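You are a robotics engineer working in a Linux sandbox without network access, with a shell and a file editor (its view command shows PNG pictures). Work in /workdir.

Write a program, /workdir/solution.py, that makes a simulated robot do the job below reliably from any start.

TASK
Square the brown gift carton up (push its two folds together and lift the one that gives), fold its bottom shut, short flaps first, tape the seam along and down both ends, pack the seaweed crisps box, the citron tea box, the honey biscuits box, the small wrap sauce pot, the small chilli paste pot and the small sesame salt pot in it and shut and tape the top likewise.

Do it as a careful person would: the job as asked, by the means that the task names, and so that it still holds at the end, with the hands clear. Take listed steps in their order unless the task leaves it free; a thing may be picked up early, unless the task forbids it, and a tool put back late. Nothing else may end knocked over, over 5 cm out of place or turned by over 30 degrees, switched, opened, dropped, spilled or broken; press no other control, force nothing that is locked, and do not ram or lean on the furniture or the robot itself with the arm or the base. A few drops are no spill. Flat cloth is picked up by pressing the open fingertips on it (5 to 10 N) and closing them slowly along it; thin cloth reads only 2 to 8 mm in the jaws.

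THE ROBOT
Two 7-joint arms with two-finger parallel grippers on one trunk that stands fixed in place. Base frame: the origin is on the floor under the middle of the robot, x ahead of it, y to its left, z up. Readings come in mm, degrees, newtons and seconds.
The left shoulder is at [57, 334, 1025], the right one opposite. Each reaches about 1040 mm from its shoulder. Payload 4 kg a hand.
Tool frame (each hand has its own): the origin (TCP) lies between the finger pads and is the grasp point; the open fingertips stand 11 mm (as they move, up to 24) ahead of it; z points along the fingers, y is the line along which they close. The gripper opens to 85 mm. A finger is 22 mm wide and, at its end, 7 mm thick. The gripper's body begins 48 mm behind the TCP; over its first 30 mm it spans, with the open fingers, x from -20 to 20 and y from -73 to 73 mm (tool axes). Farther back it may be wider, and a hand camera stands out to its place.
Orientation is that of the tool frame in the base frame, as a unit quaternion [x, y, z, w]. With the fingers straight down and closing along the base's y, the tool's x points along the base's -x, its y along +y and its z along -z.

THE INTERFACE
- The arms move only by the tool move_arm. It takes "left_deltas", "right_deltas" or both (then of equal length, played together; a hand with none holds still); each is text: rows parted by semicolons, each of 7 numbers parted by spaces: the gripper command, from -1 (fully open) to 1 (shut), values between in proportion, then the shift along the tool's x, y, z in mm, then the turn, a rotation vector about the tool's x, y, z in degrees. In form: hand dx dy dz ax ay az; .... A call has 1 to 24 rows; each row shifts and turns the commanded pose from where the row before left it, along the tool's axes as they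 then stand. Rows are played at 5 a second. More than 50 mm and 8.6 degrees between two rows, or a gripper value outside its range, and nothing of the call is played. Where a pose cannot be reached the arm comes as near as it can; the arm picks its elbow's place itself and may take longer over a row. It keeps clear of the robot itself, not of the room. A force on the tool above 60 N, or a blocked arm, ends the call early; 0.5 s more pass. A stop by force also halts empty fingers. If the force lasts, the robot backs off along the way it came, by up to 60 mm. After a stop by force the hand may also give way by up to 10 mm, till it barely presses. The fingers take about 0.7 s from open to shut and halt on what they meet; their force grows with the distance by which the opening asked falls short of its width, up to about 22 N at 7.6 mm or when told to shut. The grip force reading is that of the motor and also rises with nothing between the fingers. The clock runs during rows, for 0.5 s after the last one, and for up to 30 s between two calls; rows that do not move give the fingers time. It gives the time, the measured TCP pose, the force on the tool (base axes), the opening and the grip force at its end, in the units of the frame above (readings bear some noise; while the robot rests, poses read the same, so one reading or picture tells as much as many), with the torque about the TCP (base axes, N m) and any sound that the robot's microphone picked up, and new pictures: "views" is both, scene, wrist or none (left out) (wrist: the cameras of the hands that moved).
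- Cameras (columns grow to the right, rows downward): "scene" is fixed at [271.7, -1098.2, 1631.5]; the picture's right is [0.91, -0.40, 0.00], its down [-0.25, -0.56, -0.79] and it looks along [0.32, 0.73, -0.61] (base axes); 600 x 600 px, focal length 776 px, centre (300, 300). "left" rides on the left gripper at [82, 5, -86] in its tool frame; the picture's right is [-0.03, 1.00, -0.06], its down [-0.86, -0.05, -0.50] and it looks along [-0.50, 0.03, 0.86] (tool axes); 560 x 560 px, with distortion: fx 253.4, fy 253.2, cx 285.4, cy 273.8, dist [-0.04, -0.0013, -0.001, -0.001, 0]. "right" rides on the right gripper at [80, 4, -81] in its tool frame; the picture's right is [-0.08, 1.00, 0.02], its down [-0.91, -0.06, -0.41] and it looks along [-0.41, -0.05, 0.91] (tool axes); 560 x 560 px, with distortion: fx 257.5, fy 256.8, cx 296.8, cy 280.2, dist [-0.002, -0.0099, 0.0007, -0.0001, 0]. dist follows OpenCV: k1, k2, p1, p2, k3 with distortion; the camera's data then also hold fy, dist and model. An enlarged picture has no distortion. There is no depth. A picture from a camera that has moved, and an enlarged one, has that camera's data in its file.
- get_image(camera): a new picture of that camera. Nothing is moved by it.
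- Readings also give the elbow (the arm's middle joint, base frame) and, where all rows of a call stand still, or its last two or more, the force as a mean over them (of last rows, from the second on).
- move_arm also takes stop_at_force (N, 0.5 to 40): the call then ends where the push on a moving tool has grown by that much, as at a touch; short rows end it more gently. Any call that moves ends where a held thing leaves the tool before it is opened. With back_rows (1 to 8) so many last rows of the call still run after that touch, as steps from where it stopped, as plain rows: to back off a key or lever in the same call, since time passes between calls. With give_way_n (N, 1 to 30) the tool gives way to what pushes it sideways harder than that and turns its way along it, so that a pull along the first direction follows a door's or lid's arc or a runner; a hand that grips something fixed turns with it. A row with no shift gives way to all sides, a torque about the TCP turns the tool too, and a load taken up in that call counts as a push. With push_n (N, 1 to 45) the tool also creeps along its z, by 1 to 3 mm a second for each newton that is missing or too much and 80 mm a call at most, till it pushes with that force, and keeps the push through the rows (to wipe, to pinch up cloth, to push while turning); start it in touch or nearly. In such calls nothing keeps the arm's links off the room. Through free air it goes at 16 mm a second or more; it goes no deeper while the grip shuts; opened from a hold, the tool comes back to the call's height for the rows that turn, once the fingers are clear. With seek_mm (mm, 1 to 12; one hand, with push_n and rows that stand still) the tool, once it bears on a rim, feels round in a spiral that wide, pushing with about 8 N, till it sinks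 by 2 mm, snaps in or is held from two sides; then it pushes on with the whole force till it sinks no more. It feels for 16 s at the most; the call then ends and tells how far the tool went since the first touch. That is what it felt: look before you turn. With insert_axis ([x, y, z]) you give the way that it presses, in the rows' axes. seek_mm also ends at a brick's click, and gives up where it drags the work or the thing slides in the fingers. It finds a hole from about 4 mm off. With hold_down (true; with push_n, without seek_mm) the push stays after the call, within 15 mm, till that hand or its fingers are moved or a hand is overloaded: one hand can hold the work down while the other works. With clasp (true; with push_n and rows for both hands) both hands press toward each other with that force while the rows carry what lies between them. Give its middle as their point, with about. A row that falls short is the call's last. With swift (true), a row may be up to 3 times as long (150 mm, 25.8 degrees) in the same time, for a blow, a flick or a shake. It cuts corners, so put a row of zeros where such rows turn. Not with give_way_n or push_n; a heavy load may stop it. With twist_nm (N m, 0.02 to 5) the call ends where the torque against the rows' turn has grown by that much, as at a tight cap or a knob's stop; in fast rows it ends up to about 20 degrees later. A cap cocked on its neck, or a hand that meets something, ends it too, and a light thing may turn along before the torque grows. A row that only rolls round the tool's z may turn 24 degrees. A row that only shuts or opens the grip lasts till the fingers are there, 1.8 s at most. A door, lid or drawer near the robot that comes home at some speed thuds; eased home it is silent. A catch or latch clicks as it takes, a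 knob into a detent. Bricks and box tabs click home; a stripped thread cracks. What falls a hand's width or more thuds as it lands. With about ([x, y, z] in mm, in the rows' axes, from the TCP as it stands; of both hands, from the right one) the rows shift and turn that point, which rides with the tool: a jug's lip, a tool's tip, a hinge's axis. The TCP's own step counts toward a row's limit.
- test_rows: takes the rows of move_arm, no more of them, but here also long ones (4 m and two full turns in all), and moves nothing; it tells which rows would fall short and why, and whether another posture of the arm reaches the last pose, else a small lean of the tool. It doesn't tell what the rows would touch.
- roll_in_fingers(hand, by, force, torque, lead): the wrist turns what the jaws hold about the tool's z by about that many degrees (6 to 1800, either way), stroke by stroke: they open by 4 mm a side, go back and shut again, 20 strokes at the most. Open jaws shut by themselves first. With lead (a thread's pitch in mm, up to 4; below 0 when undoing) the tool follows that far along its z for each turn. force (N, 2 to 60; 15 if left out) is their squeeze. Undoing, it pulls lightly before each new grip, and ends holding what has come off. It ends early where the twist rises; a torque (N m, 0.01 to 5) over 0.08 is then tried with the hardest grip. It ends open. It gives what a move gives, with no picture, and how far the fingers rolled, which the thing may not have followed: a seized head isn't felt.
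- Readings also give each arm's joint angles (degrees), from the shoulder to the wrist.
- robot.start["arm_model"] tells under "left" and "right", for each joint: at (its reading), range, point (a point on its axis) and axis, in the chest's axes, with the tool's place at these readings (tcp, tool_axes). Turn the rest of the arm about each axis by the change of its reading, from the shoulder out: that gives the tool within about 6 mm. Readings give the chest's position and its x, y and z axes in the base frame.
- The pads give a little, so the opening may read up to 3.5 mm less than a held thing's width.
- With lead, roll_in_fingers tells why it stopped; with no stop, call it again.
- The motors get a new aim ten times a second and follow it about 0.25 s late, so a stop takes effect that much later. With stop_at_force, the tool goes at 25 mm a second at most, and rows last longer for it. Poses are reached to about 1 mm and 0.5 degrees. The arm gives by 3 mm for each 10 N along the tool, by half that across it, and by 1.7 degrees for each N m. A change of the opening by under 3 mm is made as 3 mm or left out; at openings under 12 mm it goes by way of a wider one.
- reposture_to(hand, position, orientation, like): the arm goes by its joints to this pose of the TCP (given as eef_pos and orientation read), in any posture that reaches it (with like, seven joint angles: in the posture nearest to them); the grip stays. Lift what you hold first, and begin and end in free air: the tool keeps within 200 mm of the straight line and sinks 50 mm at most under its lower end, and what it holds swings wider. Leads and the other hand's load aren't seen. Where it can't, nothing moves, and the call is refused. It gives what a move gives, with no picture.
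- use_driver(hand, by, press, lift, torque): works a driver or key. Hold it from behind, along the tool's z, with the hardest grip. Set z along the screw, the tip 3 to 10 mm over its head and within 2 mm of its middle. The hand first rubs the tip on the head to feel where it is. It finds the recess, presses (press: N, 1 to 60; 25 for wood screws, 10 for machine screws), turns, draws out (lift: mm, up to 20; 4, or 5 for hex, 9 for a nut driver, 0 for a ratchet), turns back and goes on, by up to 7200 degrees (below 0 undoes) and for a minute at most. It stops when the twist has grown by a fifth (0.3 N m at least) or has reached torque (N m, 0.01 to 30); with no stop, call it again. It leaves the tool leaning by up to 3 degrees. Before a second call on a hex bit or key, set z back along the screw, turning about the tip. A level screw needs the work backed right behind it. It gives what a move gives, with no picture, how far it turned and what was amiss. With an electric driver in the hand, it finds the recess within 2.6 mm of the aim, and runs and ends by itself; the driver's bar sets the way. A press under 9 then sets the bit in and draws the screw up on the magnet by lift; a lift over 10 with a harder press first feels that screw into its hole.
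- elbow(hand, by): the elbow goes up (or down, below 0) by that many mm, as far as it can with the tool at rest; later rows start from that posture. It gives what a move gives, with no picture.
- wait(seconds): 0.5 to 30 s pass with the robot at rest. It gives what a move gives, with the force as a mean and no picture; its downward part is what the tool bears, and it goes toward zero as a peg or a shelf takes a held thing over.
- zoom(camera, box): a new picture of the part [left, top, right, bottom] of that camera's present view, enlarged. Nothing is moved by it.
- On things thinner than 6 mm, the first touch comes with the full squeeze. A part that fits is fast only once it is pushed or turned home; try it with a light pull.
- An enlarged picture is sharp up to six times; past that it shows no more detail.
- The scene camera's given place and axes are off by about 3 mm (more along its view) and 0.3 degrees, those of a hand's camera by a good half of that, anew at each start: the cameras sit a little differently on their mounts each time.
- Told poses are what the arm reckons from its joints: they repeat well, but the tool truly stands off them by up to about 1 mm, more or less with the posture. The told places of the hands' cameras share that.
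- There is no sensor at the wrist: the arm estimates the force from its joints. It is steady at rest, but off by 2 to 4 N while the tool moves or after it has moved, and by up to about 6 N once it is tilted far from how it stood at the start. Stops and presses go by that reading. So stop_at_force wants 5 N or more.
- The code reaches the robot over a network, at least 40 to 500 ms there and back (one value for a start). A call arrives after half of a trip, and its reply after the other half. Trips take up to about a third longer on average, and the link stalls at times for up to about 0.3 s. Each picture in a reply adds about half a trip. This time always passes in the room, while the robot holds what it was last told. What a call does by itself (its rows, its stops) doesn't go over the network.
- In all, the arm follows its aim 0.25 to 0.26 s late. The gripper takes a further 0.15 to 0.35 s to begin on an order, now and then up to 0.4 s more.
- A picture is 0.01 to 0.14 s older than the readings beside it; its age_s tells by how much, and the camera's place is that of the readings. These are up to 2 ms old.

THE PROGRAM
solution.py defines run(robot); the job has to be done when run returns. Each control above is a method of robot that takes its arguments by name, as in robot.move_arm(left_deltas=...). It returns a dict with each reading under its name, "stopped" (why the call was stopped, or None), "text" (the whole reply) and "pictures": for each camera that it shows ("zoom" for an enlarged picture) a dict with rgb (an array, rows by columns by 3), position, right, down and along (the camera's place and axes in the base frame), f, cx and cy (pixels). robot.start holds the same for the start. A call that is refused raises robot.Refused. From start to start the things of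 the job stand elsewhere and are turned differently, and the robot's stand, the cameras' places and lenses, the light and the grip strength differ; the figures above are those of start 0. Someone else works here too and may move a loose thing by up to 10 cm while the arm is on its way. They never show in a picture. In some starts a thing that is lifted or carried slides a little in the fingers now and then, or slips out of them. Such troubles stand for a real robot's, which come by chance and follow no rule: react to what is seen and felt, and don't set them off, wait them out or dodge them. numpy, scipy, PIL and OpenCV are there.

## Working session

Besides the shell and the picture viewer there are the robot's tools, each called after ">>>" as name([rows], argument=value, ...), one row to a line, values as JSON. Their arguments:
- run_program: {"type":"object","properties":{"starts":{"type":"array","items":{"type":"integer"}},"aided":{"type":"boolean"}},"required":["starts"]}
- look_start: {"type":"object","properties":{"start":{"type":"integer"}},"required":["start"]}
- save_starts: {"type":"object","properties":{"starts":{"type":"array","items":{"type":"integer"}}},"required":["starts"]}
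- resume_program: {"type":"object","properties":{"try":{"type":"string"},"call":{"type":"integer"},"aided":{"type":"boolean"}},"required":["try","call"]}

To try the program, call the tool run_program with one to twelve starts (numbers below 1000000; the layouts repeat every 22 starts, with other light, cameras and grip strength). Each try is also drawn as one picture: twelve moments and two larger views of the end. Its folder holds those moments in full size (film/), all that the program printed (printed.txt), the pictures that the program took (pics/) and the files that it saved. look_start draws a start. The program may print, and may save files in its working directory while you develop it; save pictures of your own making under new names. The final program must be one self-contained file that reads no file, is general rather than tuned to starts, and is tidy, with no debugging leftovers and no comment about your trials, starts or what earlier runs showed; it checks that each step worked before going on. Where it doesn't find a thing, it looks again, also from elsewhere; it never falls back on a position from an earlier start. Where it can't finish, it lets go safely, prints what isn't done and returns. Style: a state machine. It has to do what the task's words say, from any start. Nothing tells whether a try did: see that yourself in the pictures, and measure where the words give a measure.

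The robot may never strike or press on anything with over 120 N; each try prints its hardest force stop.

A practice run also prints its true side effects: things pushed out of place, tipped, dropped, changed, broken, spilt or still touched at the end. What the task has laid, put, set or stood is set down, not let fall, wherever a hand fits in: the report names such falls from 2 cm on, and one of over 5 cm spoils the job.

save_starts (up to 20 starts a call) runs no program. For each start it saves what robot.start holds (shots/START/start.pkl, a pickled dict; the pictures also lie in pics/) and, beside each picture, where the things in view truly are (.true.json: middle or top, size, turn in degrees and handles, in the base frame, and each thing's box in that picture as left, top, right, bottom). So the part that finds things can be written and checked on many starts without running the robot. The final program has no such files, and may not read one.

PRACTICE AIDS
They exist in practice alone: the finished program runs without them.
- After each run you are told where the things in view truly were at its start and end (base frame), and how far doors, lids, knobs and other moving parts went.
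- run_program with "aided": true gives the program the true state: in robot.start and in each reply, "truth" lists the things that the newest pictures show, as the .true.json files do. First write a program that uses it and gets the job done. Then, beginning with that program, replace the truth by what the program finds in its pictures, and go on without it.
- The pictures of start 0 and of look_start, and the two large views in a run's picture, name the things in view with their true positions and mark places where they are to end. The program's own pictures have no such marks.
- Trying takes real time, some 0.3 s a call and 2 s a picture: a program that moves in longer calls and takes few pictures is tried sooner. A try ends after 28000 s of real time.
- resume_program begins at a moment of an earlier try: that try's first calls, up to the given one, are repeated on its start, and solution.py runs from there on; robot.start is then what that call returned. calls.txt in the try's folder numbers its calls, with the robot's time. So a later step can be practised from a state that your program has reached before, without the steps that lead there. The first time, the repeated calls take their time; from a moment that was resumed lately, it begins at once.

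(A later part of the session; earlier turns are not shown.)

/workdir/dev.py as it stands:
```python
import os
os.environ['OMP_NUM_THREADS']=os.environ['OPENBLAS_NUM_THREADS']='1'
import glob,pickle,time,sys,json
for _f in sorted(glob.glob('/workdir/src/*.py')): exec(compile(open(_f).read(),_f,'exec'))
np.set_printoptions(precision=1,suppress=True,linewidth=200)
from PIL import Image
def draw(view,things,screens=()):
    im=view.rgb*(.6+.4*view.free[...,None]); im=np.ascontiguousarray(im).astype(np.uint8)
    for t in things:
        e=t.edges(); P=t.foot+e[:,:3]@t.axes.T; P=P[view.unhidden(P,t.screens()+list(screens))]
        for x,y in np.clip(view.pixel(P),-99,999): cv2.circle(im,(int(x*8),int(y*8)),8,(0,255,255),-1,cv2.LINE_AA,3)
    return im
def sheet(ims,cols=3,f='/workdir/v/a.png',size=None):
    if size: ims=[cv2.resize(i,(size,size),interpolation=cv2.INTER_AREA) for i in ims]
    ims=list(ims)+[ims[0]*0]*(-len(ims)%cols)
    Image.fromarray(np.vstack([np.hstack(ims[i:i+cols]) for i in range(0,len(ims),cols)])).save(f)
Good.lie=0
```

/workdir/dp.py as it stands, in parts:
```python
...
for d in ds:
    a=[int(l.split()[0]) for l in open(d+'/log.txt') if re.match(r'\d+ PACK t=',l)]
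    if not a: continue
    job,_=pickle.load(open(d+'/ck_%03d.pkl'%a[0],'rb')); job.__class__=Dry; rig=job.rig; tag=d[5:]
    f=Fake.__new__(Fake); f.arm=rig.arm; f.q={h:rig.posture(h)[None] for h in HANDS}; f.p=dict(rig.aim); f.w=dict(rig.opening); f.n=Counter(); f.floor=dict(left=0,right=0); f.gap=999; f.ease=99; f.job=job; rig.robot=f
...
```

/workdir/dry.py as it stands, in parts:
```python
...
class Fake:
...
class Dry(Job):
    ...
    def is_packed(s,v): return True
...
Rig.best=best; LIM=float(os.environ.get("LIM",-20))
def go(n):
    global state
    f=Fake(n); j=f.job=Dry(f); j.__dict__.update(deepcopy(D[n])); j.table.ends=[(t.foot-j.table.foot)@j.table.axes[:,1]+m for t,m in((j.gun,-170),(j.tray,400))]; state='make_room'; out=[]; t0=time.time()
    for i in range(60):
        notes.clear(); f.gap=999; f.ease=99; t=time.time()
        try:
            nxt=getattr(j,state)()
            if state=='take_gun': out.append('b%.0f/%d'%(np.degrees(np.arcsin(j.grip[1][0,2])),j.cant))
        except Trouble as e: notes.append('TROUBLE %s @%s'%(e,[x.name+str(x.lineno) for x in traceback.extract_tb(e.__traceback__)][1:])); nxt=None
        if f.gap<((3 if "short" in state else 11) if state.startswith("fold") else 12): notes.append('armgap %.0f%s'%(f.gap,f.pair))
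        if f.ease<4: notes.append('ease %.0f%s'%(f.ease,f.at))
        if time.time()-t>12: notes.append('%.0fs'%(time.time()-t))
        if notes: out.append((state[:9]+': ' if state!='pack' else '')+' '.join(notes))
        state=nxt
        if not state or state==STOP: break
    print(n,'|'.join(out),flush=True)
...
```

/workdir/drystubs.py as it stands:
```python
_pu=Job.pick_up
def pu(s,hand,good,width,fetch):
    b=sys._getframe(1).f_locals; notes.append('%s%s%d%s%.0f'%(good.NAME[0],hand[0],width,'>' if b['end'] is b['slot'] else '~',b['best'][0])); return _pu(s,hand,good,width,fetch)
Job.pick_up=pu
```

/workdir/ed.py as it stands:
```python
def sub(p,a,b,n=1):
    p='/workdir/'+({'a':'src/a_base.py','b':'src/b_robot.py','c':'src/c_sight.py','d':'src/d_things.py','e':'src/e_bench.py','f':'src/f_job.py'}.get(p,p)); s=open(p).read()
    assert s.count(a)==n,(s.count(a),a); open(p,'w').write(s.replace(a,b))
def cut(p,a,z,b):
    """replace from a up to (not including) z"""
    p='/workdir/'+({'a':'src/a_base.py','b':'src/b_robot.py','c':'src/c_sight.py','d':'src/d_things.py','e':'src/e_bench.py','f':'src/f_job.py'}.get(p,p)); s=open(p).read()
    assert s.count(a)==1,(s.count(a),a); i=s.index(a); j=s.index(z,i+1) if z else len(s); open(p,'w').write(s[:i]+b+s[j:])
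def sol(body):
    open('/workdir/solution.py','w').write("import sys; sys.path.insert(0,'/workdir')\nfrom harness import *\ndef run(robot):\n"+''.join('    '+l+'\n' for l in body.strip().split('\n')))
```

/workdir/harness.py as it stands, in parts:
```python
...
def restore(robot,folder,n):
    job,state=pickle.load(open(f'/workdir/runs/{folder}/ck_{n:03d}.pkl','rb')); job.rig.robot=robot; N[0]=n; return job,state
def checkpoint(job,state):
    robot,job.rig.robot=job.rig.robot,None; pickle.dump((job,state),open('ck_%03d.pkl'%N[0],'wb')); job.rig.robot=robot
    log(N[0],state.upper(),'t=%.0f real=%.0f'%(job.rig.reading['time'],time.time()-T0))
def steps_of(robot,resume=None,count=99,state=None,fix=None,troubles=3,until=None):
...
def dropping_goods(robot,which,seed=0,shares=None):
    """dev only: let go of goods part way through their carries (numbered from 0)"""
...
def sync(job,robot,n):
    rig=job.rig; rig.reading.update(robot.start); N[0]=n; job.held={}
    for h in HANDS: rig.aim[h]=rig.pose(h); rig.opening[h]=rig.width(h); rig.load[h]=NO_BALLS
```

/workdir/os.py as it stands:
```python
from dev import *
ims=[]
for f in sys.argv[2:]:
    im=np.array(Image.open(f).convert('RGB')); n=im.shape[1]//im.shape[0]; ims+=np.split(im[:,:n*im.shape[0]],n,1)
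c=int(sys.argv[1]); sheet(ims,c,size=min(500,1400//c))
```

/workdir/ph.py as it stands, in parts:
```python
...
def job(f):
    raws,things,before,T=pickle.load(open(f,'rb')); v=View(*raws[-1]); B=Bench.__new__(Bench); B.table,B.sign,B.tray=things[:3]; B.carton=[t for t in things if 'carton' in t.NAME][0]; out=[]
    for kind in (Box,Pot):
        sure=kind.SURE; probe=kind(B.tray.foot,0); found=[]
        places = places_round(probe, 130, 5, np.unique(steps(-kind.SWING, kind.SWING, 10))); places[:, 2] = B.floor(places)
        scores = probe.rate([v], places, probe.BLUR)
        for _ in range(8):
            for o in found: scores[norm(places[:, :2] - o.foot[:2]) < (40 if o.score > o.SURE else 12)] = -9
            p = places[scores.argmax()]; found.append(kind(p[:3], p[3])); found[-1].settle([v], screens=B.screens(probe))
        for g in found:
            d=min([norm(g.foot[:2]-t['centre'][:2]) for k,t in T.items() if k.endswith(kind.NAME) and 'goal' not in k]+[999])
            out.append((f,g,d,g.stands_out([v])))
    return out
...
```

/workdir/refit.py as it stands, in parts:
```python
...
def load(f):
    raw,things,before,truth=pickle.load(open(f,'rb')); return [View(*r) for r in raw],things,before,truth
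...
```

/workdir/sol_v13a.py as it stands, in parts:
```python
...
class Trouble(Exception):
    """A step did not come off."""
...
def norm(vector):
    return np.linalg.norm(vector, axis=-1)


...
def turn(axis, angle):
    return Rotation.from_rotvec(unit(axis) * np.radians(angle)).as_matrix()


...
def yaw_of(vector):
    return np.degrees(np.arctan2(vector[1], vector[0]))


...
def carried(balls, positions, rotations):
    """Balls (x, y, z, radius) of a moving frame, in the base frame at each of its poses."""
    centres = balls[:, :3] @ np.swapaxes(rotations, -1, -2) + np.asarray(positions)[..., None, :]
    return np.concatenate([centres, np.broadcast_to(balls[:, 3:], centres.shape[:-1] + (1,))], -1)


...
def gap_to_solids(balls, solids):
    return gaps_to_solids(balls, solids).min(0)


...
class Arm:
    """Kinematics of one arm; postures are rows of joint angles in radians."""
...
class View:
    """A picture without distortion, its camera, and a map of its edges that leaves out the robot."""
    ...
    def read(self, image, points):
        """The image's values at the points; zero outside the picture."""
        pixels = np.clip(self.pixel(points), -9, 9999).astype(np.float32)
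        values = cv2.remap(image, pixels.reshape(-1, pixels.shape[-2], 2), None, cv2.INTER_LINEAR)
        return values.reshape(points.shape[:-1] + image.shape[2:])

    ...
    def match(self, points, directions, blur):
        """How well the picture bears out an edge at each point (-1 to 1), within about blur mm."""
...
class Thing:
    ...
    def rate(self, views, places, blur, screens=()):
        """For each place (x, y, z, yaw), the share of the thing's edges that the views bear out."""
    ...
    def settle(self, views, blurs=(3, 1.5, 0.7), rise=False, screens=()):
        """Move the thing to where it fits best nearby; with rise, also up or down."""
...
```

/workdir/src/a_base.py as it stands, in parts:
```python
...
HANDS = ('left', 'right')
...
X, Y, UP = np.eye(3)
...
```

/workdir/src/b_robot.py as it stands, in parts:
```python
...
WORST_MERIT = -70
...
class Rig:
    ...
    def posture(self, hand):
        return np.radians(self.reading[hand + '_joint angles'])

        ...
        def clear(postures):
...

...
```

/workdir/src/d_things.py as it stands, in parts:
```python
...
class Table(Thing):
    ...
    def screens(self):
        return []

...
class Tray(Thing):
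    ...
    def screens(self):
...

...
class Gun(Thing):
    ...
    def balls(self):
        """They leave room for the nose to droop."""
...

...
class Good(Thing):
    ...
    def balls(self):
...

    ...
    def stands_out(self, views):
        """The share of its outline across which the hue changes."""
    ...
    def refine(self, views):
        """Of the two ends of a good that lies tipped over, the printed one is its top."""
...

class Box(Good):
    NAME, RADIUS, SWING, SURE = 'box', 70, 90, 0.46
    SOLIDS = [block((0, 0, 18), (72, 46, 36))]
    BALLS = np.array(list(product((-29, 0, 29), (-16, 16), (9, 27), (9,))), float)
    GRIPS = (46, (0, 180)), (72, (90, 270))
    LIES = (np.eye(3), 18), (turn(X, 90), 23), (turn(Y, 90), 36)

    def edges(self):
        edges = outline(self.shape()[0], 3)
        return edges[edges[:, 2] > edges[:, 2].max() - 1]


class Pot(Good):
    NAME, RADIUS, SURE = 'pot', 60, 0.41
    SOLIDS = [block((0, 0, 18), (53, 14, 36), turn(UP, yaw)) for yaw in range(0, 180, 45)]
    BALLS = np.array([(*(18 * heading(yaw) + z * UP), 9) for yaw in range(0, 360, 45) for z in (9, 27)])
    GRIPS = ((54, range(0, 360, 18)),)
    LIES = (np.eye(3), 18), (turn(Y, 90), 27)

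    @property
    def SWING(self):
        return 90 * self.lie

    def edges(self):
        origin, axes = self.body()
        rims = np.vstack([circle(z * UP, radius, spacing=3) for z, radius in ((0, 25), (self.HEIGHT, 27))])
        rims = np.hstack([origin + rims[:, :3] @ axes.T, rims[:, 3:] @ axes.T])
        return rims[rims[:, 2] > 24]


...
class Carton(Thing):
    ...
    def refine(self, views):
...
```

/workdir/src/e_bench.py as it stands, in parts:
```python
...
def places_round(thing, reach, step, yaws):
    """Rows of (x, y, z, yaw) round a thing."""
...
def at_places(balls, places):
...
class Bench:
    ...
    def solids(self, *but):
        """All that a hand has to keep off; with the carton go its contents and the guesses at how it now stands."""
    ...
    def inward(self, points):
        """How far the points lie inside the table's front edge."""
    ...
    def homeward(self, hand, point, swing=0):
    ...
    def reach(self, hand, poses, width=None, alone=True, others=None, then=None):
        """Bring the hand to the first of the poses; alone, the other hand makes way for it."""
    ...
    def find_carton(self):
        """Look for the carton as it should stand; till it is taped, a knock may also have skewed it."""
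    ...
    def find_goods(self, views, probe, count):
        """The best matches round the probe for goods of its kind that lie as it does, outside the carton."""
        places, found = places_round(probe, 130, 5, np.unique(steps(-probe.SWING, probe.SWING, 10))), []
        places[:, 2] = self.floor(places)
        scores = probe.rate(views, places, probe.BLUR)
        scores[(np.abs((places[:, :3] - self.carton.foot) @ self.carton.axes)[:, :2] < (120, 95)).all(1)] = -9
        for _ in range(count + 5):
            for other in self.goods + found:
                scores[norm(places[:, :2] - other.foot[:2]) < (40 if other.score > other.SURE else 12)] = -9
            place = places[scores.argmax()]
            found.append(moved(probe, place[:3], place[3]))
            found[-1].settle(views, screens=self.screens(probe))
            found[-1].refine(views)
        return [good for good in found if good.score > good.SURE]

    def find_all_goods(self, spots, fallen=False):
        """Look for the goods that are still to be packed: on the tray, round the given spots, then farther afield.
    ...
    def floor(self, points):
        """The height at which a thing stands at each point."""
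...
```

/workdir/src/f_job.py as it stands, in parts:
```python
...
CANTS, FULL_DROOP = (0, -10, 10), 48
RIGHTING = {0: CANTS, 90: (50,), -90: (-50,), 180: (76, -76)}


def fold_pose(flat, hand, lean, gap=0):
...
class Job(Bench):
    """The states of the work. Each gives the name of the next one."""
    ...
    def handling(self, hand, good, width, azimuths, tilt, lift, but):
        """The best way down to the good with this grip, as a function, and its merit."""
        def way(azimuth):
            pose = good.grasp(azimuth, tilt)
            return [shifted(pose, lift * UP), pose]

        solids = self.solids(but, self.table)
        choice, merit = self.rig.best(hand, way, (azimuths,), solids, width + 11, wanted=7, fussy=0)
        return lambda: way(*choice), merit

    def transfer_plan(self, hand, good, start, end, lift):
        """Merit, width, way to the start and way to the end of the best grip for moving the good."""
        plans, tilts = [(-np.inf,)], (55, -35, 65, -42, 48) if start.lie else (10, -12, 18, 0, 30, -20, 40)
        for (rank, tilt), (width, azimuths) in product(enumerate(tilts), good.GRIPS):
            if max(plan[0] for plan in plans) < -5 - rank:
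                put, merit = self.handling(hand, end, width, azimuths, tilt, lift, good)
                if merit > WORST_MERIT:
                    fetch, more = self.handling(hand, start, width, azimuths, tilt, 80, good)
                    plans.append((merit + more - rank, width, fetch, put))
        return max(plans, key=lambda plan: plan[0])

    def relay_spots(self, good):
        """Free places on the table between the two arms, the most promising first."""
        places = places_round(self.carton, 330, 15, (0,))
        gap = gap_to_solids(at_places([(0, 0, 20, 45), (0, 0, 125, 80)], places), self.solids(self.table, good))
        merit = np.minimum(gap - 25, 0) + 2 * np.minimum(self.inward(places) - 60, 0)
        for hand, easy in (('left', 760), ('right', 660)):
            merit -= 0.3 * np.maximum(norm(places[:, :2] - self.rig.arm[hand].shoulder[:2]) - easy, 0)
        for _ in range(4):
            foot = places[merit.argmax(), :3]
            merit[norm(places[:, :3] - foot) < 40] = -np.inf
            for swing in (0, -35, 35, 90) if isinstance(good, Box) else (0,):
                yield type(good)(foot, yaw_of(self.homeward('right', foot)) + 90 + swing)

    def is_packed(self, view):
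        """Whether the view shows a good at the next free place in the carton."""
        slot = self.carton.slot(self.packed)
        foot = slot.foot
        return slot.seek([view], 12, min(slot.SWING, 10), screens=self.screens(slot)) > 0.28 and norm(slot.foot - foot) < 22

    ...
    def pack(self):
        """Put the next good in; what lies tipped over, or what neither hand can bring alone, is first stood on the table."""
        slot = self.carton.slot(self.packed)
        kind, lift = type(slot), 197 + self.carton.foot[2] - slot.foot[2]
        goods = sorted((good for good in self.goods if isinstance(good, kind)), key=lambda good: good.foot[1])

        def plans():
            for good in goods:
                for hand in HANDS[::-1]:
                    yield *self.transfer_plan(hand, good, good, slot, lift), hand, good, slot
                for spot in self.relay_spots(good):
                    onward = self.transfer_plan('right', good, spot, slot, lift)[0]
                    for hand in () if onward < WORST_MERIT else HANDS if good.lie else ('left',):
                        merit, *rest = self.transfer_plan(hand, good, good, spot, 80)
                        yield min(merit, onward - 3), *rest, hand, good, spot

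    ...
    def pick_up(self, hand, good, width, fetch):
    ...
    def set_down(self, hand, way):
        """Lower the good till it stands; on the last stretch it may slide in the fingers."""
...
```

```bash
cd /workdir && sed -i 's/kind.SWING/probe.SWING/g' ph.py && ./py ph.py; ./py - <<'E'
from ed import *
sub('e','''            found[-1].refine(views)
''','''            found[-1].refine(views)
            found[-1].score += 0.3 * (found[-1].stands_out(views) - 0.5)
''')
sol('''
job,_=restore(robot,'084_start121',235); sync(job,robot,361); job.find_carton(); job.packed=2; job.way_back=True
try: job.find_all_goods([],True)
except Trouble as e: log(e)
checkpoint(job,'pack')
''')
E
```

```text
box true 243 [0.71, 0.73, 0.74, 0.77, 0.8, 0.82, 0.85, 0.87, 0.87]
box near 6 [0.47, 0.47, 0.47, 0.56, 0.74, 0.75, 0.76, 0.76, 0.76]
box phantom 431 [0.16, 0.2, 0.23, 0.3, 0.33, 0.38, 0.44, 0.48, 0.5]
pot true 219 [0.49, 0.52, 0.6, 0.68, 0.79, 0.85, 0.9, 0.92, 0.94]
pot near 10 [0.49, 0.49, 0.51, 0.55, 0.6, 0.67, 0.83, 0.91, 0.93]
pot phantom 451 [0.07, 0.12, 0.18, 0.27, 0.31, 0.35, 0.41, 0.45, 0.46]
```

>>> resume_program(try="089_start121", call=361, aided=true)

```text
start 121: the program ran to its end; ended at 1238 s after 89 calls; force stops 0; side effects: gift chilli was dropped, not set down; gift honey was dropped, not set down; gift citron was dropped, not set down; gift wrap was dropped, not set down; picture: runs/092_start121/film.png
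truly, at the start (base frame, mm): brown gift carton middle [685.0, -283.0, 745.0], turned -112.0 degrees; seaweed crisps box middle [799.0, 54.0, 765.0], turned 89.0 degrees; brown gift carton inside top [649.0, -269.0, 827.0], turned -112.0 degrees; citron tea box middle [715.0, 46.0, 765.0], turned -54.0 degrees; honey biscuits box middle [622.0, 28.0, 765.0], turned 100.0 degrees; small wrap sauce pot middle [713.0, -57.0, 765.0], turned -65.0 degrees; small chilli paste pot middle [641.0, -47.0, 765.0], turned 47.0 degrees; small sesame salt pot middle [797.0, -29.0, 765.0], turned -39.0 degrees; goods tray middle [718.0, 3.0, 749.0], turned -85.0 degrees; brown gift carton back bottom flap middle [546.0, -400.0, 755.0], turned to 0.0 degrees (shut 90.0, open 0.0); brown gift carton front bottom flap middle [605.0, -251.0, 745.0], turned to 0.0 degrees (shut 90.0, open 0.0); brown gift carton left bottom flap middle [618.0, -230.0, 752.0], turned to 0.0 degrees (shut 90.0, open 0.0); brown gift carton right bottom flap middle [540.0, -425.0, 748.0], turned to -0.0 degrees (shut 90.0, open 0.0); brown gift carton back wall middle [626.0, -432.0, 755.0], turned to 178.0 degrees (shut 90.0, open 0.0); brown gift carton left wall middle [695.0, -260.0, 752.0], turned to 2.0 degrees (shut 90.0, open 0.0); brown gift carton right wall middle [617.0, -455.0, 748.0], turned to 2.0 degrees (shut 90.0, open 0.0)
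truly, at the end (base frame, mm): brown gift carton middle [743.0, -318.0, 791.0], turned -91.0 degrees; seaweed crisps box middle [731.0, 15.0, 783.0], turned 99.0 degrees; citron tea box middle [700.0, -63.0, 771.0], turned -40.0 degrees; honey biscuits box middle [660.0, -250.0, 774.0], turned -4.0 degrees; small wrap sauce pot middle [687.0, -149.0, 770.0], turned -151.0 degrees; small chilli paste pot middle [659.0, -320.0, 765.0], turned 27.0 degrees; small sesame salt pot middle [780.0, -49.0, 765.0], turned -46.0 degrees; brown gift carton back top flap middle [580.0, -322.0, 877.0], turned to 0.9 degrees (shut 90.0, open 0.0); brown gift carton right top flap middle [660.0, -427.0, 873.0], turned to -0.0 degrees (shut 90.0, open 0.0); brown gift carton back wall middle [579.0, -322.0, 791.0], turned to 92.4 degrees (shut 90.0, open 0.0); brown gift carton right wall middle [659.0, -427.0, 791.0], turned to 87.6 degrees (shut 90.0, open 0.0); brown gift carton right bottom flap middle [659.0, -386.0, 749.0], turned to 89.8 degrees (shut 90.0, open 0.0); brown gift carton left top flap middle [663.0, -214.0, 873.0], turned to 1.4 degrees (shut 90.0, open 0.0); brown gift carton front top flap middle [743.0, -318.0, 877.0], turned to 0.4 degrees (shut 90.0, open 0.0); red tape gun middle [649.0, -646.0, 772.0], turned -29.0 degrees; brown gift carton front bottom flap middle [702.0, -317.0, 745.0], turned to 90.1 degrees (shut 90.0, open 0.0)
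truly, parts that move: brown gift carton back bottom flap turns from 90 (shut) to 0 (open) degrees: 0 at the start, 0 to 90.2 on the way, 90 at the end; brown gift carton front bottom flap turns from 90 (shut) to 0 (open) degrees: 0 at the start, 0 to 90.2 on the way, 90.1 at the end; brown gift carton left bottom flap turns from 90 (shut) to 0 (open) degrees: 0 at the start, 0 to 89.9 on the way, 89.8 at the end; brown gift carton right bottom flap turns from 90 (shut) to 0 (open) degrees: -0 at the start, -0 to 89.9 on the way, 89.8 at the end; brown gift carton back wall turns from 90 (shut) to 0 (open) degrees: 178 at the start, 92.4 to 178 on the way, 92.4 at the end; brown gift carton left wall turns from 90 (shut) to 0 (open) degrees: 2 at the start, 2 to 87.6 on the way, 87.6 at the end; brown gift carton right wall turns from 90 (shut) to 0 (open) degrees: 2 at the start, 2 to 87.6 on the way, 87.6 at the end; brown gift carton back top flap turns from 90 (shut) to 0 (open) degrees: 0.9 at the start, 0.9 to 0.9 on the way, 0.9 at the end
```

```bash
cd /workdir && cut -c1-250 runs/092*/log.txt; ./py pw.py runs/092*/w_*
```

```text
   365 locate carton [661.8 -320.6 741.8] -91.0 s=0.33 n=2 f=-2 c=93 err [0.8 -0.6 -2.2] lb=89.8 lw=87.6 rw=87.6
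   450 goods box2 0.66 err [-1. 0.2 -1.2] -46; pot0 0.65 err [-2. 0.4 -1.2] 17; box0 0.57 err [-0.2 1.9 -1.2] 0;
not all goods are to be found
450 PACK t=1238 real=433
box 0 on box0: 0.62/1.0 0.59/1.0 on pot0: 0.25/0.6 0.24/0.5 on pot1: 0.25/0.7 phantom: 0.20/0.5 0.21/0.4
box 1 on box0: 0.52/0.9 0.47/0.9 on pot0: 0.20/0.4 on pot1: 0.24/0.6 0.22/0.7 phantom: 0.29/0.2 0.21/0.4
box 2 phantom: 0.38/0.5 0.23/0.2 true: 0.65/1.0 0.66/1.0
pot 0 on box0: 0.32/0.8 0.24/0.6 on pot0: 0.20/0.4 on pot1: 0.21/0.4 true: 0.64/0.7 0.65/0.7 0.75/0.9
pot 1 on box0: 0.31/0.7 on pot0: 0.33/0.4 0.24/0.5 on pot1: 0.27/0.2 phantom: 0.36/0.4 0.26/0.4
092_start121/w_372.pkl box 2 0.66 d=1.6 letters 0.12 -0.02 out 0.98
092_start121/w_380.pkl box 2 0.65 d=1.6 letters 0.12 -0.04 out 0.99
```

```bash
cd /workdir && ./py - <<'E'
from dev import *
ims=[]
for f in sorted(glob.glob('runs/092*/w_*'))[:3:2]:
    raws,things,probe,T=pickle.load(open(f,'rb')); V=[View(*r) for r in raws]; t=T['small wrap sauce pot']; C=things[4]
    best=[]
    for yaw in range(0,360,20):
        g=Pot((*t['centre'][:2],things[0].foot[2]),yaw,1); c=g.rate(V,np.append(g.foot,yaw)[None],3)[0]; g.settle(V,screens=C.screens()); best.append((g.score,g,c))
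    best.sort(key=lambda b:-b[0]); print(f,t['yaw'],[(round(float(s),2),round(g.yaw),round(float(c),2)) for s,g,c in best[:5]],best[0][1].stands_out(V),best[0][1].foot)
    ims+=[draw(v,[best[0][1]],C.screens()) for v in V]
sheet(ims,3,size=400)
E
```

```text
runs/092_start121/w_372.pkl -151.0 [(0.41, 272, 0.14), (0.41, 272, 0.33), (0.41, 272, 0.02), (0.41, 272, 0.23), (0.31, 91, -0.13)] 0.896551724137931 [ 686.  -146.8  741.8]
runs/092_start121/w_388.pkl -151.0 [(0.43, 270, 0.06), (0.43, 269, 0.18), (0.43, 270, 0.06), (0.43, 270, 0.27), (0.32, 92, -0.04)] 0.9931506849315068 [ 686.5 -146.   741.8]
```

View /workdir/v/a.png

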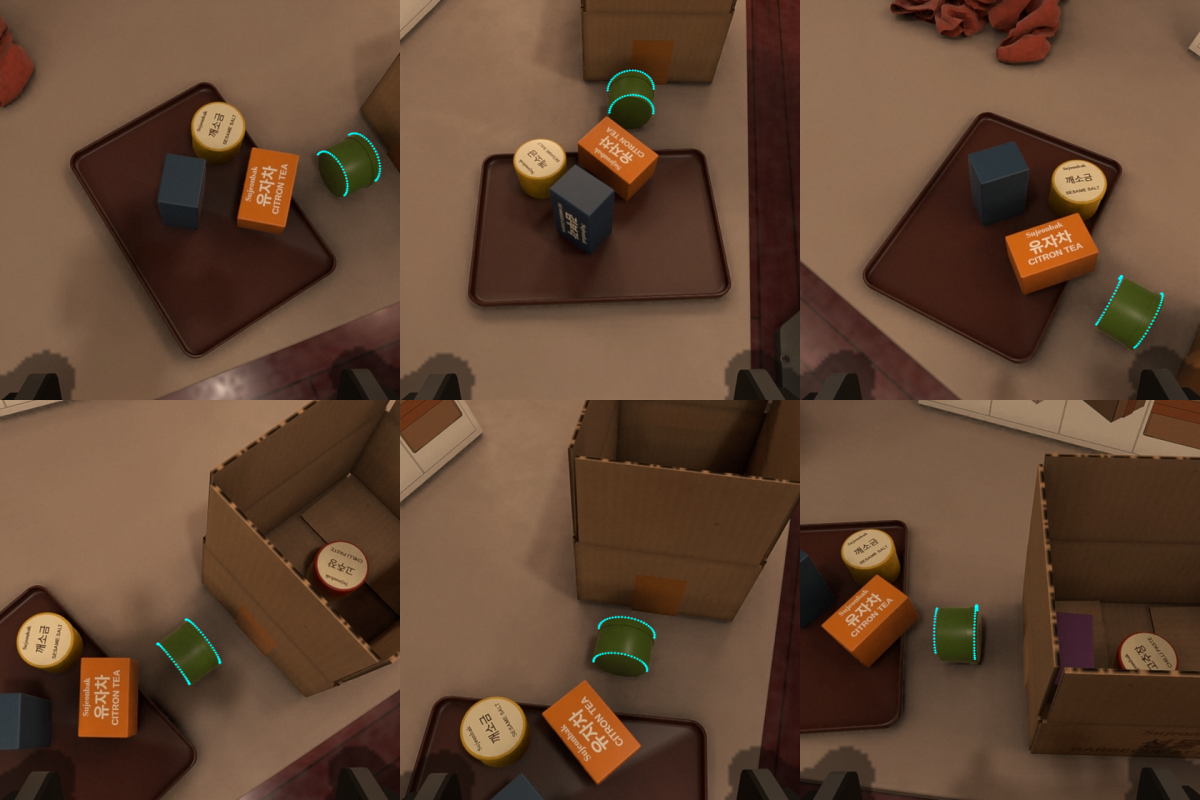

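```bash
cd /workdir && ./py - <<'E'
from ed import *
sub('d',"return 90 * self.lie","return 180 * self.lie")
sub('e',"stands_out(views) - 0.5)","stands_out(views) - 0.7)")
sub('e',"range(count + 5)","range(count + 7)")
sol('''
job,_=restore(robot,'084_start121',235); sync(job,robot,361); job.find_carton(); job.packed=1; job.way_back=True
fg=job.find_goods
def f(views,probe,count):
    if len(job.goods)==4: raise Trouble('enough')
    return fg(views,probe,count)
job.find_goods=f
try: job.find_all_goods([],True)
except Trouble as e: log(e)
del job.find_goods; job.packed=2
for i in range(7):
    if job.packed==4: job.packed=5
    if job.packed==6: break
    checkpoint(job,'pack')
    try: job.pack()
    except Trouble as e: log('FAILED',e); break
    log([(t['name'][:12],t['centre'],t.get('tilt')) for t in robot.get_image(camera='scene')['truth'] if t['name'][-3:] in('box','pot') and 'goal' not in t['name'] and t['centre'][1]>-200]); N[0]+=1
''')
E
```

```text
(no output)
```

>>> resume_program(try="089_start121", call=361, aided=true)

```text
start 121: the simulator could not run this start; take another
```

```bash
cd /workdir && cut -c1-250 runs/093*/log.txt
```

```text
cut: 'runs/093*/log.txt': No such file or directory
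```

```bash
cd /workdir; ls runs | tail -3; df -h /workdir | tail -1; free -m | head -2
```

```text
090_start126
091_start121
092_start121
/dev/vda        252G   23G   59G  28% /
               total        used        free      shared  buff/cache   available
Mem:            3984         369        3439          13         442        3614
```

>>> resume_program(try="089_start121", call=361, aided=true)

```text
start 121: the program ran to its end; ended at 1153 s after 84 calls; force stops 0; side effects: gift wrap was dropped, not set down; gift honey was dropped, not set down; gift chilli was dropped, not set down; picture: runs/094_start121/film.png
truly, at the start (base frame, mm): brown gift carton middle [685.0, -283.0, 745.0], turned -112.0 degrees; seaweed crisps box middle [799.0, 54.0, 765.0], turned 89.0 degrees; brown gift carton inside top [649.0, -269.0, 827.0], turned -112.0 degrees; citron tea box middle [715.0, 46.0, 765.0], turned -54.0 degrees; honey biscuits box middle [622.0, 28.0, 765.0], turned 100.0 degrees; small wrap sauce pot middle [713.0, -57.0, 765.0], turned -65.0 degrees; small chilli paste pot middle [641.0, -47.0, 765.0], turned 47.0 degrees; small sesame salt pot middle [797.0, -29.0, 765.0], turned -39.0 degrees; goods tray middle [718.0, 3.0, 749.0], turned -85.0 degrees; brown gift carton back bottom flap middle [546.0, -400.0, 755.0], turned to 0.0 degrees (shut 90.0, open 0.0); brown gift carton front bottom flap middle [605.0, -251.0, 745.0], turned to 0.0 degrees (shut 90.0, open 0.0); brown gift carton left bottom flap middle [618.0, -230.0, 752.0], turned to 0.0 degrees (shut 90.0, open 0.0); brown gift carton right bottom flap middle [540.0, -425.0, 748.0], turned to -0.0 degrees (shut 90.0, open 0.0); brown gift carton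 back wall middle [626.0, -432.0, 755.0], turned to 178.0 degrees (shut 90.0, open 0.0); brown gift carton left wall middle [695.0, -260.0, 752.0], turned to 2.0 degrees (shut 90.0, open 0.0); brown gift carton right wall middle [617.0, -455.0, 748.0], turned to 2.0 degrees (shut 90.0, open 0.0)
truly, at the end (base frame, mm): brown gift carton middle [743.0, -318.0, 791.0], turned -91.0 degrees; seaweed crisps box middle [731.0, 15.0, 783.0], turned 104.0 degrees; citron tea box middle [657.0, -320.0, 801.0], turned 180.0 degrees; honey biscuits box middle [660.0, -250.0, 774.0], turned -4.0 degrees; small wrap sauce pot middle [687.0, -149.0, 770.0], turned -151.0 degrees; small chilli paste pot middle [659.0, -320.0, 765.0], turned 27.0 degrees; small sesame salt pot middle [661.0, -380.0, 769.0], turned 164.0 degrees; brown gift carton back top flap middle [580.0, -322.0, 877.0], turned to 0.9 degrees (shut 90.0, open 0.0); brown gift carton front top flap middle [743.0, -318.0, 877.0], turned to 0.4 degrees (shut 90.0, open 0.0); brown gift carton left top flap middle [663.0, -214.0, 873.0], turned to 1.4 degrees (shut 90.0, open 0.0); brown gift carton right top flap middle [660.0, -427.0, 873.0], turned to -0.0 degrees (shut 90.0, open 0.0); brown gift carton back wall middle [579.0, -322.0, 791.0], turned to 92.4 degrees (shut 90.0, open 0.0); brown gift carton right wall middle [659.0, -427.0, 791.0], turned to 87.6 degrees (shut 90.0, open 0.0); brown gift carton left wall middle [663.0, -213.0, 791.0], turned to 87.6 degrees (shut 90.0, open 0.0); brown gift carton back bottom flap middle [620.0, -322.0, 745.0], turned to 90.0 degrees (shut 90.0, open 0.0); brown gift carton front bottom flap middle [702.0, -317.0, 745.0], turned to 90.1 degrees (shut 90.0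, open 0.0)
truly, parts that move: brown gift carton back bottom flap turns from 90 (shut) to 0 (open) degrees: 0 at the start, 0 to 90.3 on the way, 90 at the end; brown gift carton front bottom flap turns from 90 (shut) to 0 (open) degrees: 0 at the start, -0.4 to 90.3 on the way, 90.1 at the end; brown gift carton left bottom flap turns from 90 (shut) to 0 (open) degrees: 0 at the start, 0 to 91.9 on the way, 89.8 at the end; brown gift carton right bottom flap turns from 90 (shut) to 0 (open) degrees: -0 at the start, -0 to 91.7 on the way, 89.8 at the end; brown gift carton back wall turns from 90 (shut) to 0 (open) degrees: 178 at the start, 45 to 178 on the way, 92.4 at the end; brown gift carton left wall turns from 90 (shut) to 0 (open) degrees: 2 at the start, 2 to 90.9 on the way, 87.6 at the end; brown gift carton right wall turns from 90 (shut) to 0 (open) degrees: 2 at the start, 2 to 135 on the way, 87.6 at the end; brown gift carton right top flap turns from 90 (shut) to 0 (open) degrees: -0 at the start, -0 to -0 on the way, -0 at the end
```

```bash
cd /workdir && d=$(ls -d runs/* | tail -1); echo $d; cut -c1-250 $d/log.txt
```

```text
runs/094_start121
   365 locate carton [662.2 -320.7 741.8] -91.1 s=0.32 n=2 f=-2 c=93 err [1.2 -0.7 -2.2] lb=89.8 lw=87.6 rw=87.6
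   396 goods box2 0.59 err [-1.3 0.4 -1.2] -46; pot0 0.58 err [-2. 0.9 -1.2] 15; box0 0.52 err [-0.2 1.9 -1.2] 0; pot1 0.50 err [-0.5 3.1 0.8] 61;
enough
396 PACK t=1036 real=1634
   400 STRAY 5 right pack:653 [-41. 37. -16. 103. 11. -5. 93.] [-41. 37. -15. 103. 16. -5. 88.]
   404 confirm pot [778.2 -48.7 745.8] -72.8 s=0.67 err [-1.8 0.3 -1.2] -27
   413 confirm carton [661.2 -320. 741.8] -91.2 s=0.24 n=2 f=-2 c=93 err [0.2 0. -2.2] bb=90 rb=89.8 rw=87.6
   419 packed True pot [662.6 -380.7 748.8] -7.1 s=0.69 err [1.6 -0.7 -2.2] 9
[('seaweed cris', [731.0, 15.0, 783.0], 90), ('citron tea b', [700.0, -63.0, 771.0], 7), ('small wrap s', [687.0, -149.0, 770.0], 88)]
420 PACK t=1097 real=1725
   425 confirm box [700.6 -64.7 745.8] -41.6 s=0.69 err [0.6 -1.7 -1.2] -2
   438 confirm carton [656.6 -320.7 741.8] -91.2 s=0.30 n=2 f=-2 c=93 err [-4.4 -0.7 -2.2] fb=90.1 lw=87.6 rw=87.6
   444 packed True box [654.8 -320.4 781.3] -0.2 s=0.64 err [-2.2 -0.4 -1.7] -0
[('seaweed cris', [731.0, 15.0, 783.0], 90), ('small wrap s', [687.0, -149.0, 770.0], 88)]
445 PACK t=1151 real=1807
FAILED the hands have no room or reach for the next box
```

```bash
cd /workdir && ./py - <<'E'
from dev import *
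job,_=pickle.load(open('runs/094_start121/ck_445.pkl','rb'))
for good in job.goods:
  print(good.NAME,good.lie,good.foot,good.yaw)
  spots=list(job.relay_spots(good)); print([(s.foot[:2].round().tolist(),round(s.yaw)) for s in spots][:8])
  for hand in HANDS:
    w,az=good.GRIPS[0]
    for tilt in (55,-35,65,-42,48):
        print(hand,tilt,'start %.0f'%job.handling(hand,good,w,az,tilt,80,good)[1],'ends',np.array([job.handling(hand,s,w,az,tilt,80,good)[1] for s in spots[:8]]).round())
E
```

```text
box 2 [729.7  15.4 745.8] 53.03619646439287
[([613.0, -141.0], -71), ([613.0, -141.0], -106), ([613.0, -141.0], -36), ([613.0, -141.0], 19), ([643.0, -111.0], -69), ([643.0, -111.0], -104), ([643.0, -111.0], -34), ([643.0, -111.0], 21)]
left 55 start -inf ends [ -5. -89.   0. -79.   0. -inf -14. -inf]
left -35 start -inf ends [ -5. -73.   0. -87.   0. -71. -33. -inf]
left 65 start -inf ends [ -5. -inf   0. -75.   0. -80. -10. -inf]
left -42 start -inf ends [ -5. -inf   0. -76.   0. -inf -28. -inf]
left 48 start -inf ends [ -5. -inf   0. -89.   0. -inf -22. -inf]
right 55 start -inf ends [ -5. -inf   0. -80.   0. -inf -14. -inf]
right -35 start -inf ends [ -5. -75.   0. -87.   0. -inf -33. -inf]
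right 65 start -inf ends [ -5. -inf   0. -81.  -3. -inf -10. -inf]
right -42 start -inf ends [ -5. -inf   0. -76.   0. -inf -28. -inf]
right 48 start -inf ends [ -5. -inf   0. -89.   0. -inf -22. -inf]
pot 1 [ 686.5 -145.9  741.8] -90.0
[([613.0, -141.0], -71), ([658.0, -126.0], -71), ([703.0, -126.0], -72), ([628.0, -66.0], -65)]
left 55 start -inf ends [ 0.  0.  0. -1.]
left -35 start -inf ends [ 0.  0.  0. -4.]
left 65 start -inf ends [0 0 0 0]
left -42 start -inf ends [ 0.  0.  0. -4.]
left 48 start -inf ends [ 0.  0.  0. -3.]
right 55 start -inf ends [ 0.  0.  0. -1.]
right -35 start -inf ends [ 0.  0.  0. -4.]
right 65 start -inf ends [0 0 0 0]
right -42 start -inf ends [ 0.  0.  0. -4.]
right 48 start -inf ends [ 0.  0.  0. -3.]
```

```bash
cd /workdir && ./py - <<'E'
from ed import *
sub('d',"(turn(X, 90), 23), (turn(Y, 90), 36)","(turn(X, 90), 23), (turn(X, 90) @ turn(UP, 90), 36)")
sub('d',"(turn(Y, 90), 27)","(turn(X, 90), 27)")
sub('f','''        plans, tilts = [(-np.inf,)], (55, -35, 65, -42, 48) if start.lie else (10, -12, 18, 0, 30, -20, 40)
''','''        plans, tilts = [(-np.inf,)], GOOD_TILTS['lying' if end.lie else 'righting' if start.lie else 'upright']
''')
sub('f','''RIGHTING = {0: CANTS, 90: (50,), -90: (-50,), 180: (76, -76)}
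''','''RIGHTING = {0: CANTS, 90: (50,), -90: (-50,), 180: (76, -76)}
GOOD_TILTS = {'upright': (10, -12, 18, 0, 30, -20, 40), 'righting': (55, -35, 65, -42, 48), 'lying': (90, -90, 105, -105, 75, -75, -120)}
''')
cut('f','    def relay_spots(self, good):','    def is_packed(self','''    def relay_spots(self, good, lie):
        """Free places on the table between the two arms, the most promising first; lying, the good turns its top to the robot."""
        places = places_round(self.carton, 330, 15, (0,))
        gap = gap_to_solids(at_places([(0, 0, 20, 45), (0, 0, 125, 80)], places), self.solids(self.table, good))
        merit = np.minimum(gap - 25, 0) + 2 * np.minimum(self.inward(places) - 60, 0)
        for hand, easy in (('left', 760), ('right', 660)):
            merit -= 0.3 * np.maximum(norm(places[:, :2] - self.rig.arm[hand].shoulder[:2]) - easy, 0)
        for _ in range(4):
            foot = places[merit.argmax(), :3]
            merit[norm(places[:, :3] - foot) < 40] = -np.inf
            for swing in (0, -35, 35, 90) if lie or isinstance(good, Box) else (0,):
                yield type(good)(foot, yaw_of(self.homeward('right', foot)) + 90 + swing, lie)

''')
sub('f','''                for spot in self.relay_spots(good):
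                    onward = self.transfer_plan('right', good, spot, slot, lift)[0]
''','''                for spot in [spot for lie in sorted({0, good.lie}) for spot in self.relay_spots(good, lie)]:
                    onward = WORST_MERIT / 2 if spot.lie else self.transfer_plan('right', good, spot, slot, lift)[0]
''')
sub('f',"is first stood on the table.","goes by way of the table.")
E
cat > dt.py <<'E'
# dry run: tipped goods at random places
src=open('dry.py').read(); exec(src[:src.index('def go(n)')])
state='pack'; rnd=np.random.default_rng(int(sys.argv[1]))
_pu=Job.pick_up
def pu(s,hand,good,width,fetch):
    b=sys._getframe(1).f_locals; notes.append('%s%d%s%.0f'%(hand[0],width,'>' if b['end'] is b['slot'] else '_' if b['end'].lie else '^',b['best'][0])); return _pu(s,hand,good,width,fetch)
Job.pick_up=pu
for d in sorted(glob.glob('runs/084_start*')+glob.glob('runs/073_start*'))[int(sys.argv[1])::2]:
    a=[int(l.split()[0]) for l in open(d+'/log.txt') if re.match(r'\d+ PACK t=',l)]
    job,_=pickle.load(open(d+'/ck_%03d.pkl'%a[0],'rb')); job.__class__=Dry; rig=job.rig
    f=Fake.__new__(Fake); f.arm=rig.arm; f.q={h:rig.posture(h)[None] for h in HANDS}; f.p=dict(rig.aim); f.w=dict(rig.opening); f.n=Counter(); f.floor=dict(left=0,right=0); f.gap=999; f.ease=99; f.job=job; rig.robot=f
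    kind,lie=((Pot,1),(Box,1),(Box,2))[rnd.integers(3)]; job.packed=2 if kind is Pot else 5; job.goods=[g for g in job.goods if kind is Pot and isinstance(g,Box)]
    while True:
        p=(job.tray.foot+job.carton.foot)/2+rnd.normal(size=3)*(90,110,0); p[2]=job.floor(p); g=kind(p,rnd.uniform(0,360),lie)
        if job.inward(p)>30 and gap_to_solids(carried(g.balls(),g.foot+UP,g.axes)[None],job.solids())[0]>0 and not (np.abs((p-job.carton.foot)@job.carton.axes)[:2]<(110,85)).all(): break
    job.goods.append(g); notes.clear(); n=job.packed; t=time.time()
    try:
        for i in range(5):
            if job.packed==n: job.pack()
    except Trouble as e: notes.append('TROUBLE %s'%e)
    print(d[14:],g.NAME,lie,((p-job.carton.foot)@job.carton.axes)[:2].round(),round(g.yaw),*notes,'%.0fs'%(time.time()-t),flush=True)
E
./py dt.py 0 & ./py dt.py 1; wait
```

```text
Still running in the background as job /tmp/bash_jobs.1000/0cbd8f57b791 (pid 19218).
```

```bash
cat /tmp/bash_jobs.1000/0cbd8f57b791/stdout /tmp/bash_jobs.1000/0cbd8f57b791/stderr; top -bn1 | head -12
```

```text
top - 23:55:52 up 21:28,  0 users,  load average: 2.00, 1.93, 1.31
Tasks: 86 total, 3 running, 83 sleep, 0 d-sleep, 0 stopped, 0 zombie
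%Cpu(s):100.0 us,  0.0 sy,  0.0 ni,  0.0 id,  0.0 wa,  0.0 hi,  0.0 si,  0.0 st 
MiB Mem :   3984.7 total,   3518.8 free,    466.4 used,    247.1 buff/cache     
MiB Swap:      0.0 total,      0.0 free,      0.0 used.   3518.3 avail Mem 

  PID USER      PR  NI    VIRT    RES    SHR S  %CPU  %MEM     TIME+ COMMAND
19225 agent     20   0  404404  90592  43896 R  99.2   2.2  14:50.88 python3.13
19226 agent     20   0  404376  90852  44188 R  99.2   2.2  14:49.14 python3.13
    1 root      10 -10   67920  15336  10048 S   0.0   0.4   5:24.50 process_a+
    2 root      20   0       0      0      0 S   0.0   0.0   0:00.02 kthreadd
    3 root      20   0       0      0      0 S   0.0   0.0   0:00.00 pool_work+
```

```bash
cd /workdir && kill -- -$(cat /tmp/bash_jobs.1000/0cbd8f57b791/pid); sed -i 's/g.foot+UP,/g.foot+4*UP,/' dt.py; timeout 500 ./py dt.py 0 & timeout 500 ./py dt.py 1; wait
```

```text
103 box 1 [-150.   46.] 119 TROUBLE the hands have no room or reach for the next box 8sTraceback (most recent call last):
  File "/workdir/dt.py", line 19, in <module>
    if job.packed==n: job.pack()
                      ~~~~~~~~^^
  File "/workdir/src/f_job.py", line 655, in pack
    self.pick_up(hand, good, width, fetch)
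    ~~~~~~~~~~~~^^^^^^^^^^^^^^^^^^^^^^^^^^
  File "/workdir/dt.py", line 6, in pu
    b=sys._getframe(1).f_locals; notes.append('%s%d%s%.0f'%(hand[0],width,'>' if b['end'] is b['slot'] else '_' if b['end'].lie else '^',b['best'][0])); return _pu(s,hand,good,width,fetch)
                                                                                                                                                                ~~~^^^^^^^^^^^^^^^^^^^^^^^^^
  File "<string>", line 3, in pu
KeyError: "local variable ''end'' is not defined"
Traceback (most recent call last):
  File "/workdir/dt.py", line 19, in <module>
    if job.packed==n: job.pack()
                      ~~~~~~~~^^
  File "/workdir/src/f_job.py", line 655, in pack
    self.pick_up(hand, good, width, fetch)
    ~~~~~~~~~~~~^^^^^^^^^^^^^^^^^^^^^^^^^^
  File "/workdir/dt.py", line 6, in pu
    b=sys._getframe(1).f_locals; notes.append('%s%d%s%.0f'%(hand[0],width,'>' if b['end'] is b['slot'] else '_' if b['end'].lie else '^',b['best'][0])); return _pu(s,hand,good,width,fetch)
                                                                                                                                                                ~~~^^^^^^^^^^^^^^^^^^^^^^^^^
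  File "<string>", line 3, in pu
KeyError: "local variable ''end'' is not defined"
```

```bash
cd /workdir && sed -i '/^_pu=Job.pick_up$/d' dt.py && sed -i "s/exec(src\[:src.index('def go(n)')\])/exec(src[:src.index('def go(n)')]); _pu=globals().get('_pu',Job.pick_up)/" dt.py; grep -n "pick_up" drystubs.py | cut -c1-80; timeout 550 ./py dt.py 0 2>&1 | tail -12 & timeout 550 ./py dt.py 1 2>&1 | tail -12; wait
```

```text
1:_pu=Job.pick_up
4:Job.pick_up=pu
103 box 1 [-150.   46.] 119 TROUBLE the hands have no room or reach for the next box 9s
86 box 1 [-287.   16.] 346 r72^-12 r72>-4 6s
89 pot 1 [-140.  -15.] 183 r54>-8 4s
95 box 2 [-174.   38.] 295 r72>-8 2s
122 pot 1 [-143.   80.] 212 r54>-8 4s
124 box 2 [-277.   34.] 298 l46^-12 r72>-9 3s
126 box 1 [-237.  -26.] 76 l72_-59 l46^-14 r72>-11 14s
128 box 2 [-248.   46.] 64 l46_-38 r72>-11 8s
130 box 1 [-153.   29.] 235 r72>-14 2s
101 box 2 [-278.   83.] 196 l46^-13 r72>-10 10s
104 box 1 [-84. 143.] 222 TROUBLE the hands have no room or reach for the next box 8s
87 box 2 [-309.  101.] 116 l46_-38 r72>-11 9s
91 box 1 [-202.  -68.] 287 l46^-12 r72>-9 3s
121 box 2 [-198.  -18.] 72 r46_-38 r72>-11 12s
123 pot 1 [-333.  121.] 342 l54^-4 r54>-1 8s
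125 pot 1 [-256.   72.] 296 l54^-4 r54>-1 3s
127 box 1 [-297.  113.] 202 l72^-10 r72>-7 2s
129 box 2 [-207.  -85.] 295 r72>-12 2s
131 pot 1 [-253.   30.] 199 l54^-12 r54>-1 2s
```

```bash
cd /workdir && ./py - <<'E'
from ed import *
sub('f','''        solids = self.solids(but, self.table)
        choice, merit = self.rig.best(hand, way, (azimuths,), solids, width + 11''','''        choice, merit = self.rig.best(hand, way, (azimuths,), self.solids(but), width + 11''')
E
timeout 550 ./py dt.py 0 2>&1 | tail -12 & timeout 550 ./py dt.py 1 2>&1 | tail -12; wait
```

```text
101 box 2 [-278.   83.] 196 l46^-13 r72>-10 10s
104 box 1 [-84. 143.] 222 TROUBLE the hands have no room or reach for the next box 8s
87 box 2 [-309.  101.] 116 l46_-38 l46^-33 r72>-10 13s
91 box 1 [-202.  -68.] 287 l72^-12 r72>-9 3s
121 box 2 [-198.  -18.] 72 r46_-38 l46^-19 r72>-16 16s
123 pot 1 [-333.  121.] 342 l54^-4 r54>-1 8s
125 pot 1 [-256.   72.] 296 l54^-4 r54>-1 3s
127 box 1 [-297.  113.] 202 l72^-10 r72>-7 1s
129 box 2 [-207.  -85.] 295 l46^-9 r72>-6 2s
131 pot 1 [-253.   30.] 199 l54^-12 r54>-1 2s
103 box 1 [-150.   46.] 119 TROUBLE the hands have no room or reach for the next box 8s
86 box 1 [-287.   16.] 346 r72^-12 r72>-4 6s
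89 pot 1 [-140.  -15.] 183 r54>-8 6s
95 box 2 [-174.   38.] 295 TROUBLE the hands have no room or reach for the next box 6s
122 pot 1 [-143.   80.] 212 l54^-4 r54>-1 3s
124 box 2 [-277.   34.] 298 l46^-12 r72>-9 3s
126 box 1 [-237.  -26.] 76 l72_-59 r72_-41 r72_-41 r72_-41 r72_-41 33s
128 box 2 [-248.   46.] 64 l46_-38 l46^-12 r72>-9 8s
130 box 1 [-153.   29.] 235 r72>-14 2s
```

```bash
cd /workdir && ./py - <<'E'
from ed import *
sub('f','''        def plans():
            for good in goods:
''','''        def prospect(good, spot):
            """The merit of the move that would follow one to the spot."""
            if not spot.lie:
                return self.transfer_plan('right', good, spot, slot, lift)[0] - 3
            upright = kind(spot.foot, spot.yaw + 90 * (spot.lie - 1))
            return max(self.transfer_plan(hand, good, spot, upright, 80)[0] for hand in HANDS) - 15

        def plans():
            for good in goods:
''')
sub('f',"onward = WORST_MERIT / 2 if spot.lie else self.transfer_plan('right', good, spot, slot, lift)[0]","onward = prospect(good, spot)")
sub('f',"min(merit, onward - 3)","min(merit, onward)")
E
timeout 550 ./py dt.py 0 2>&1 | tail -12 | grep "_\|TROUB" & timeout 550 ./py dt.py 1 2>&1 | tail -12 | grep "_\|TROUB"; wait
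cat >> harness.py <<'E'
def tipping(job,good,lie,yaw):
    """dev only: lay an upright good over on the table"""
    for spot in job.relay_spots(good,lie):
        for hand in HANDS:
            for tilt,(w,az) in product((55,-35,65),good.GRIPS):
                put,a=job.handling(hand,spot,w,az,tilt,80,good); fetch,b=job.handling(hand,good,w,az,tilt,80,good) if a>-25 else (0,-99)
                if b>-25:
                    job.reach(hand,fetch(),min(85,w+13),then=put()); job.pick_up(hand,good,w,fetch); job.reach(hand,put()); job.set_down(hand,put()); job.goods[job.goods.index(good)]=spot; return spot
E
./py - <<'E'
from ed import *
sol('''
dropping_goods(robot,(2,6,9),shares=(.3,.3,.3))
steps_of(robot,resume=('084_start128',231),troubles=7,until='fold_short_flaps')
''')
E
```

```text
103 box 1 [-150.   46.] 119 TROUBLE the hands have no room or reach for the next box 10s
95 box 2 [-174.   38.] 295 TROUBLE the hands have no room or reach for the next box 6s
126 box 1 [-237.  -26.] 76 l72_-62 l72^-44 r72>-7 12s
128 box 2 [-248.   46.] 64 l46_-15 l46^-12 r72>-9 8s
104 box 1 [-84. 143.] 222 TROUBLE the hands have no room or reach for the next box 10s
87 box 2 [-309.  101.] 116 r46_-15 l46^-13 r72>-10 10s
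121 box 2 [-198.  -18.] 72 r46_-54 l46^-19 r72>-16 16s
```

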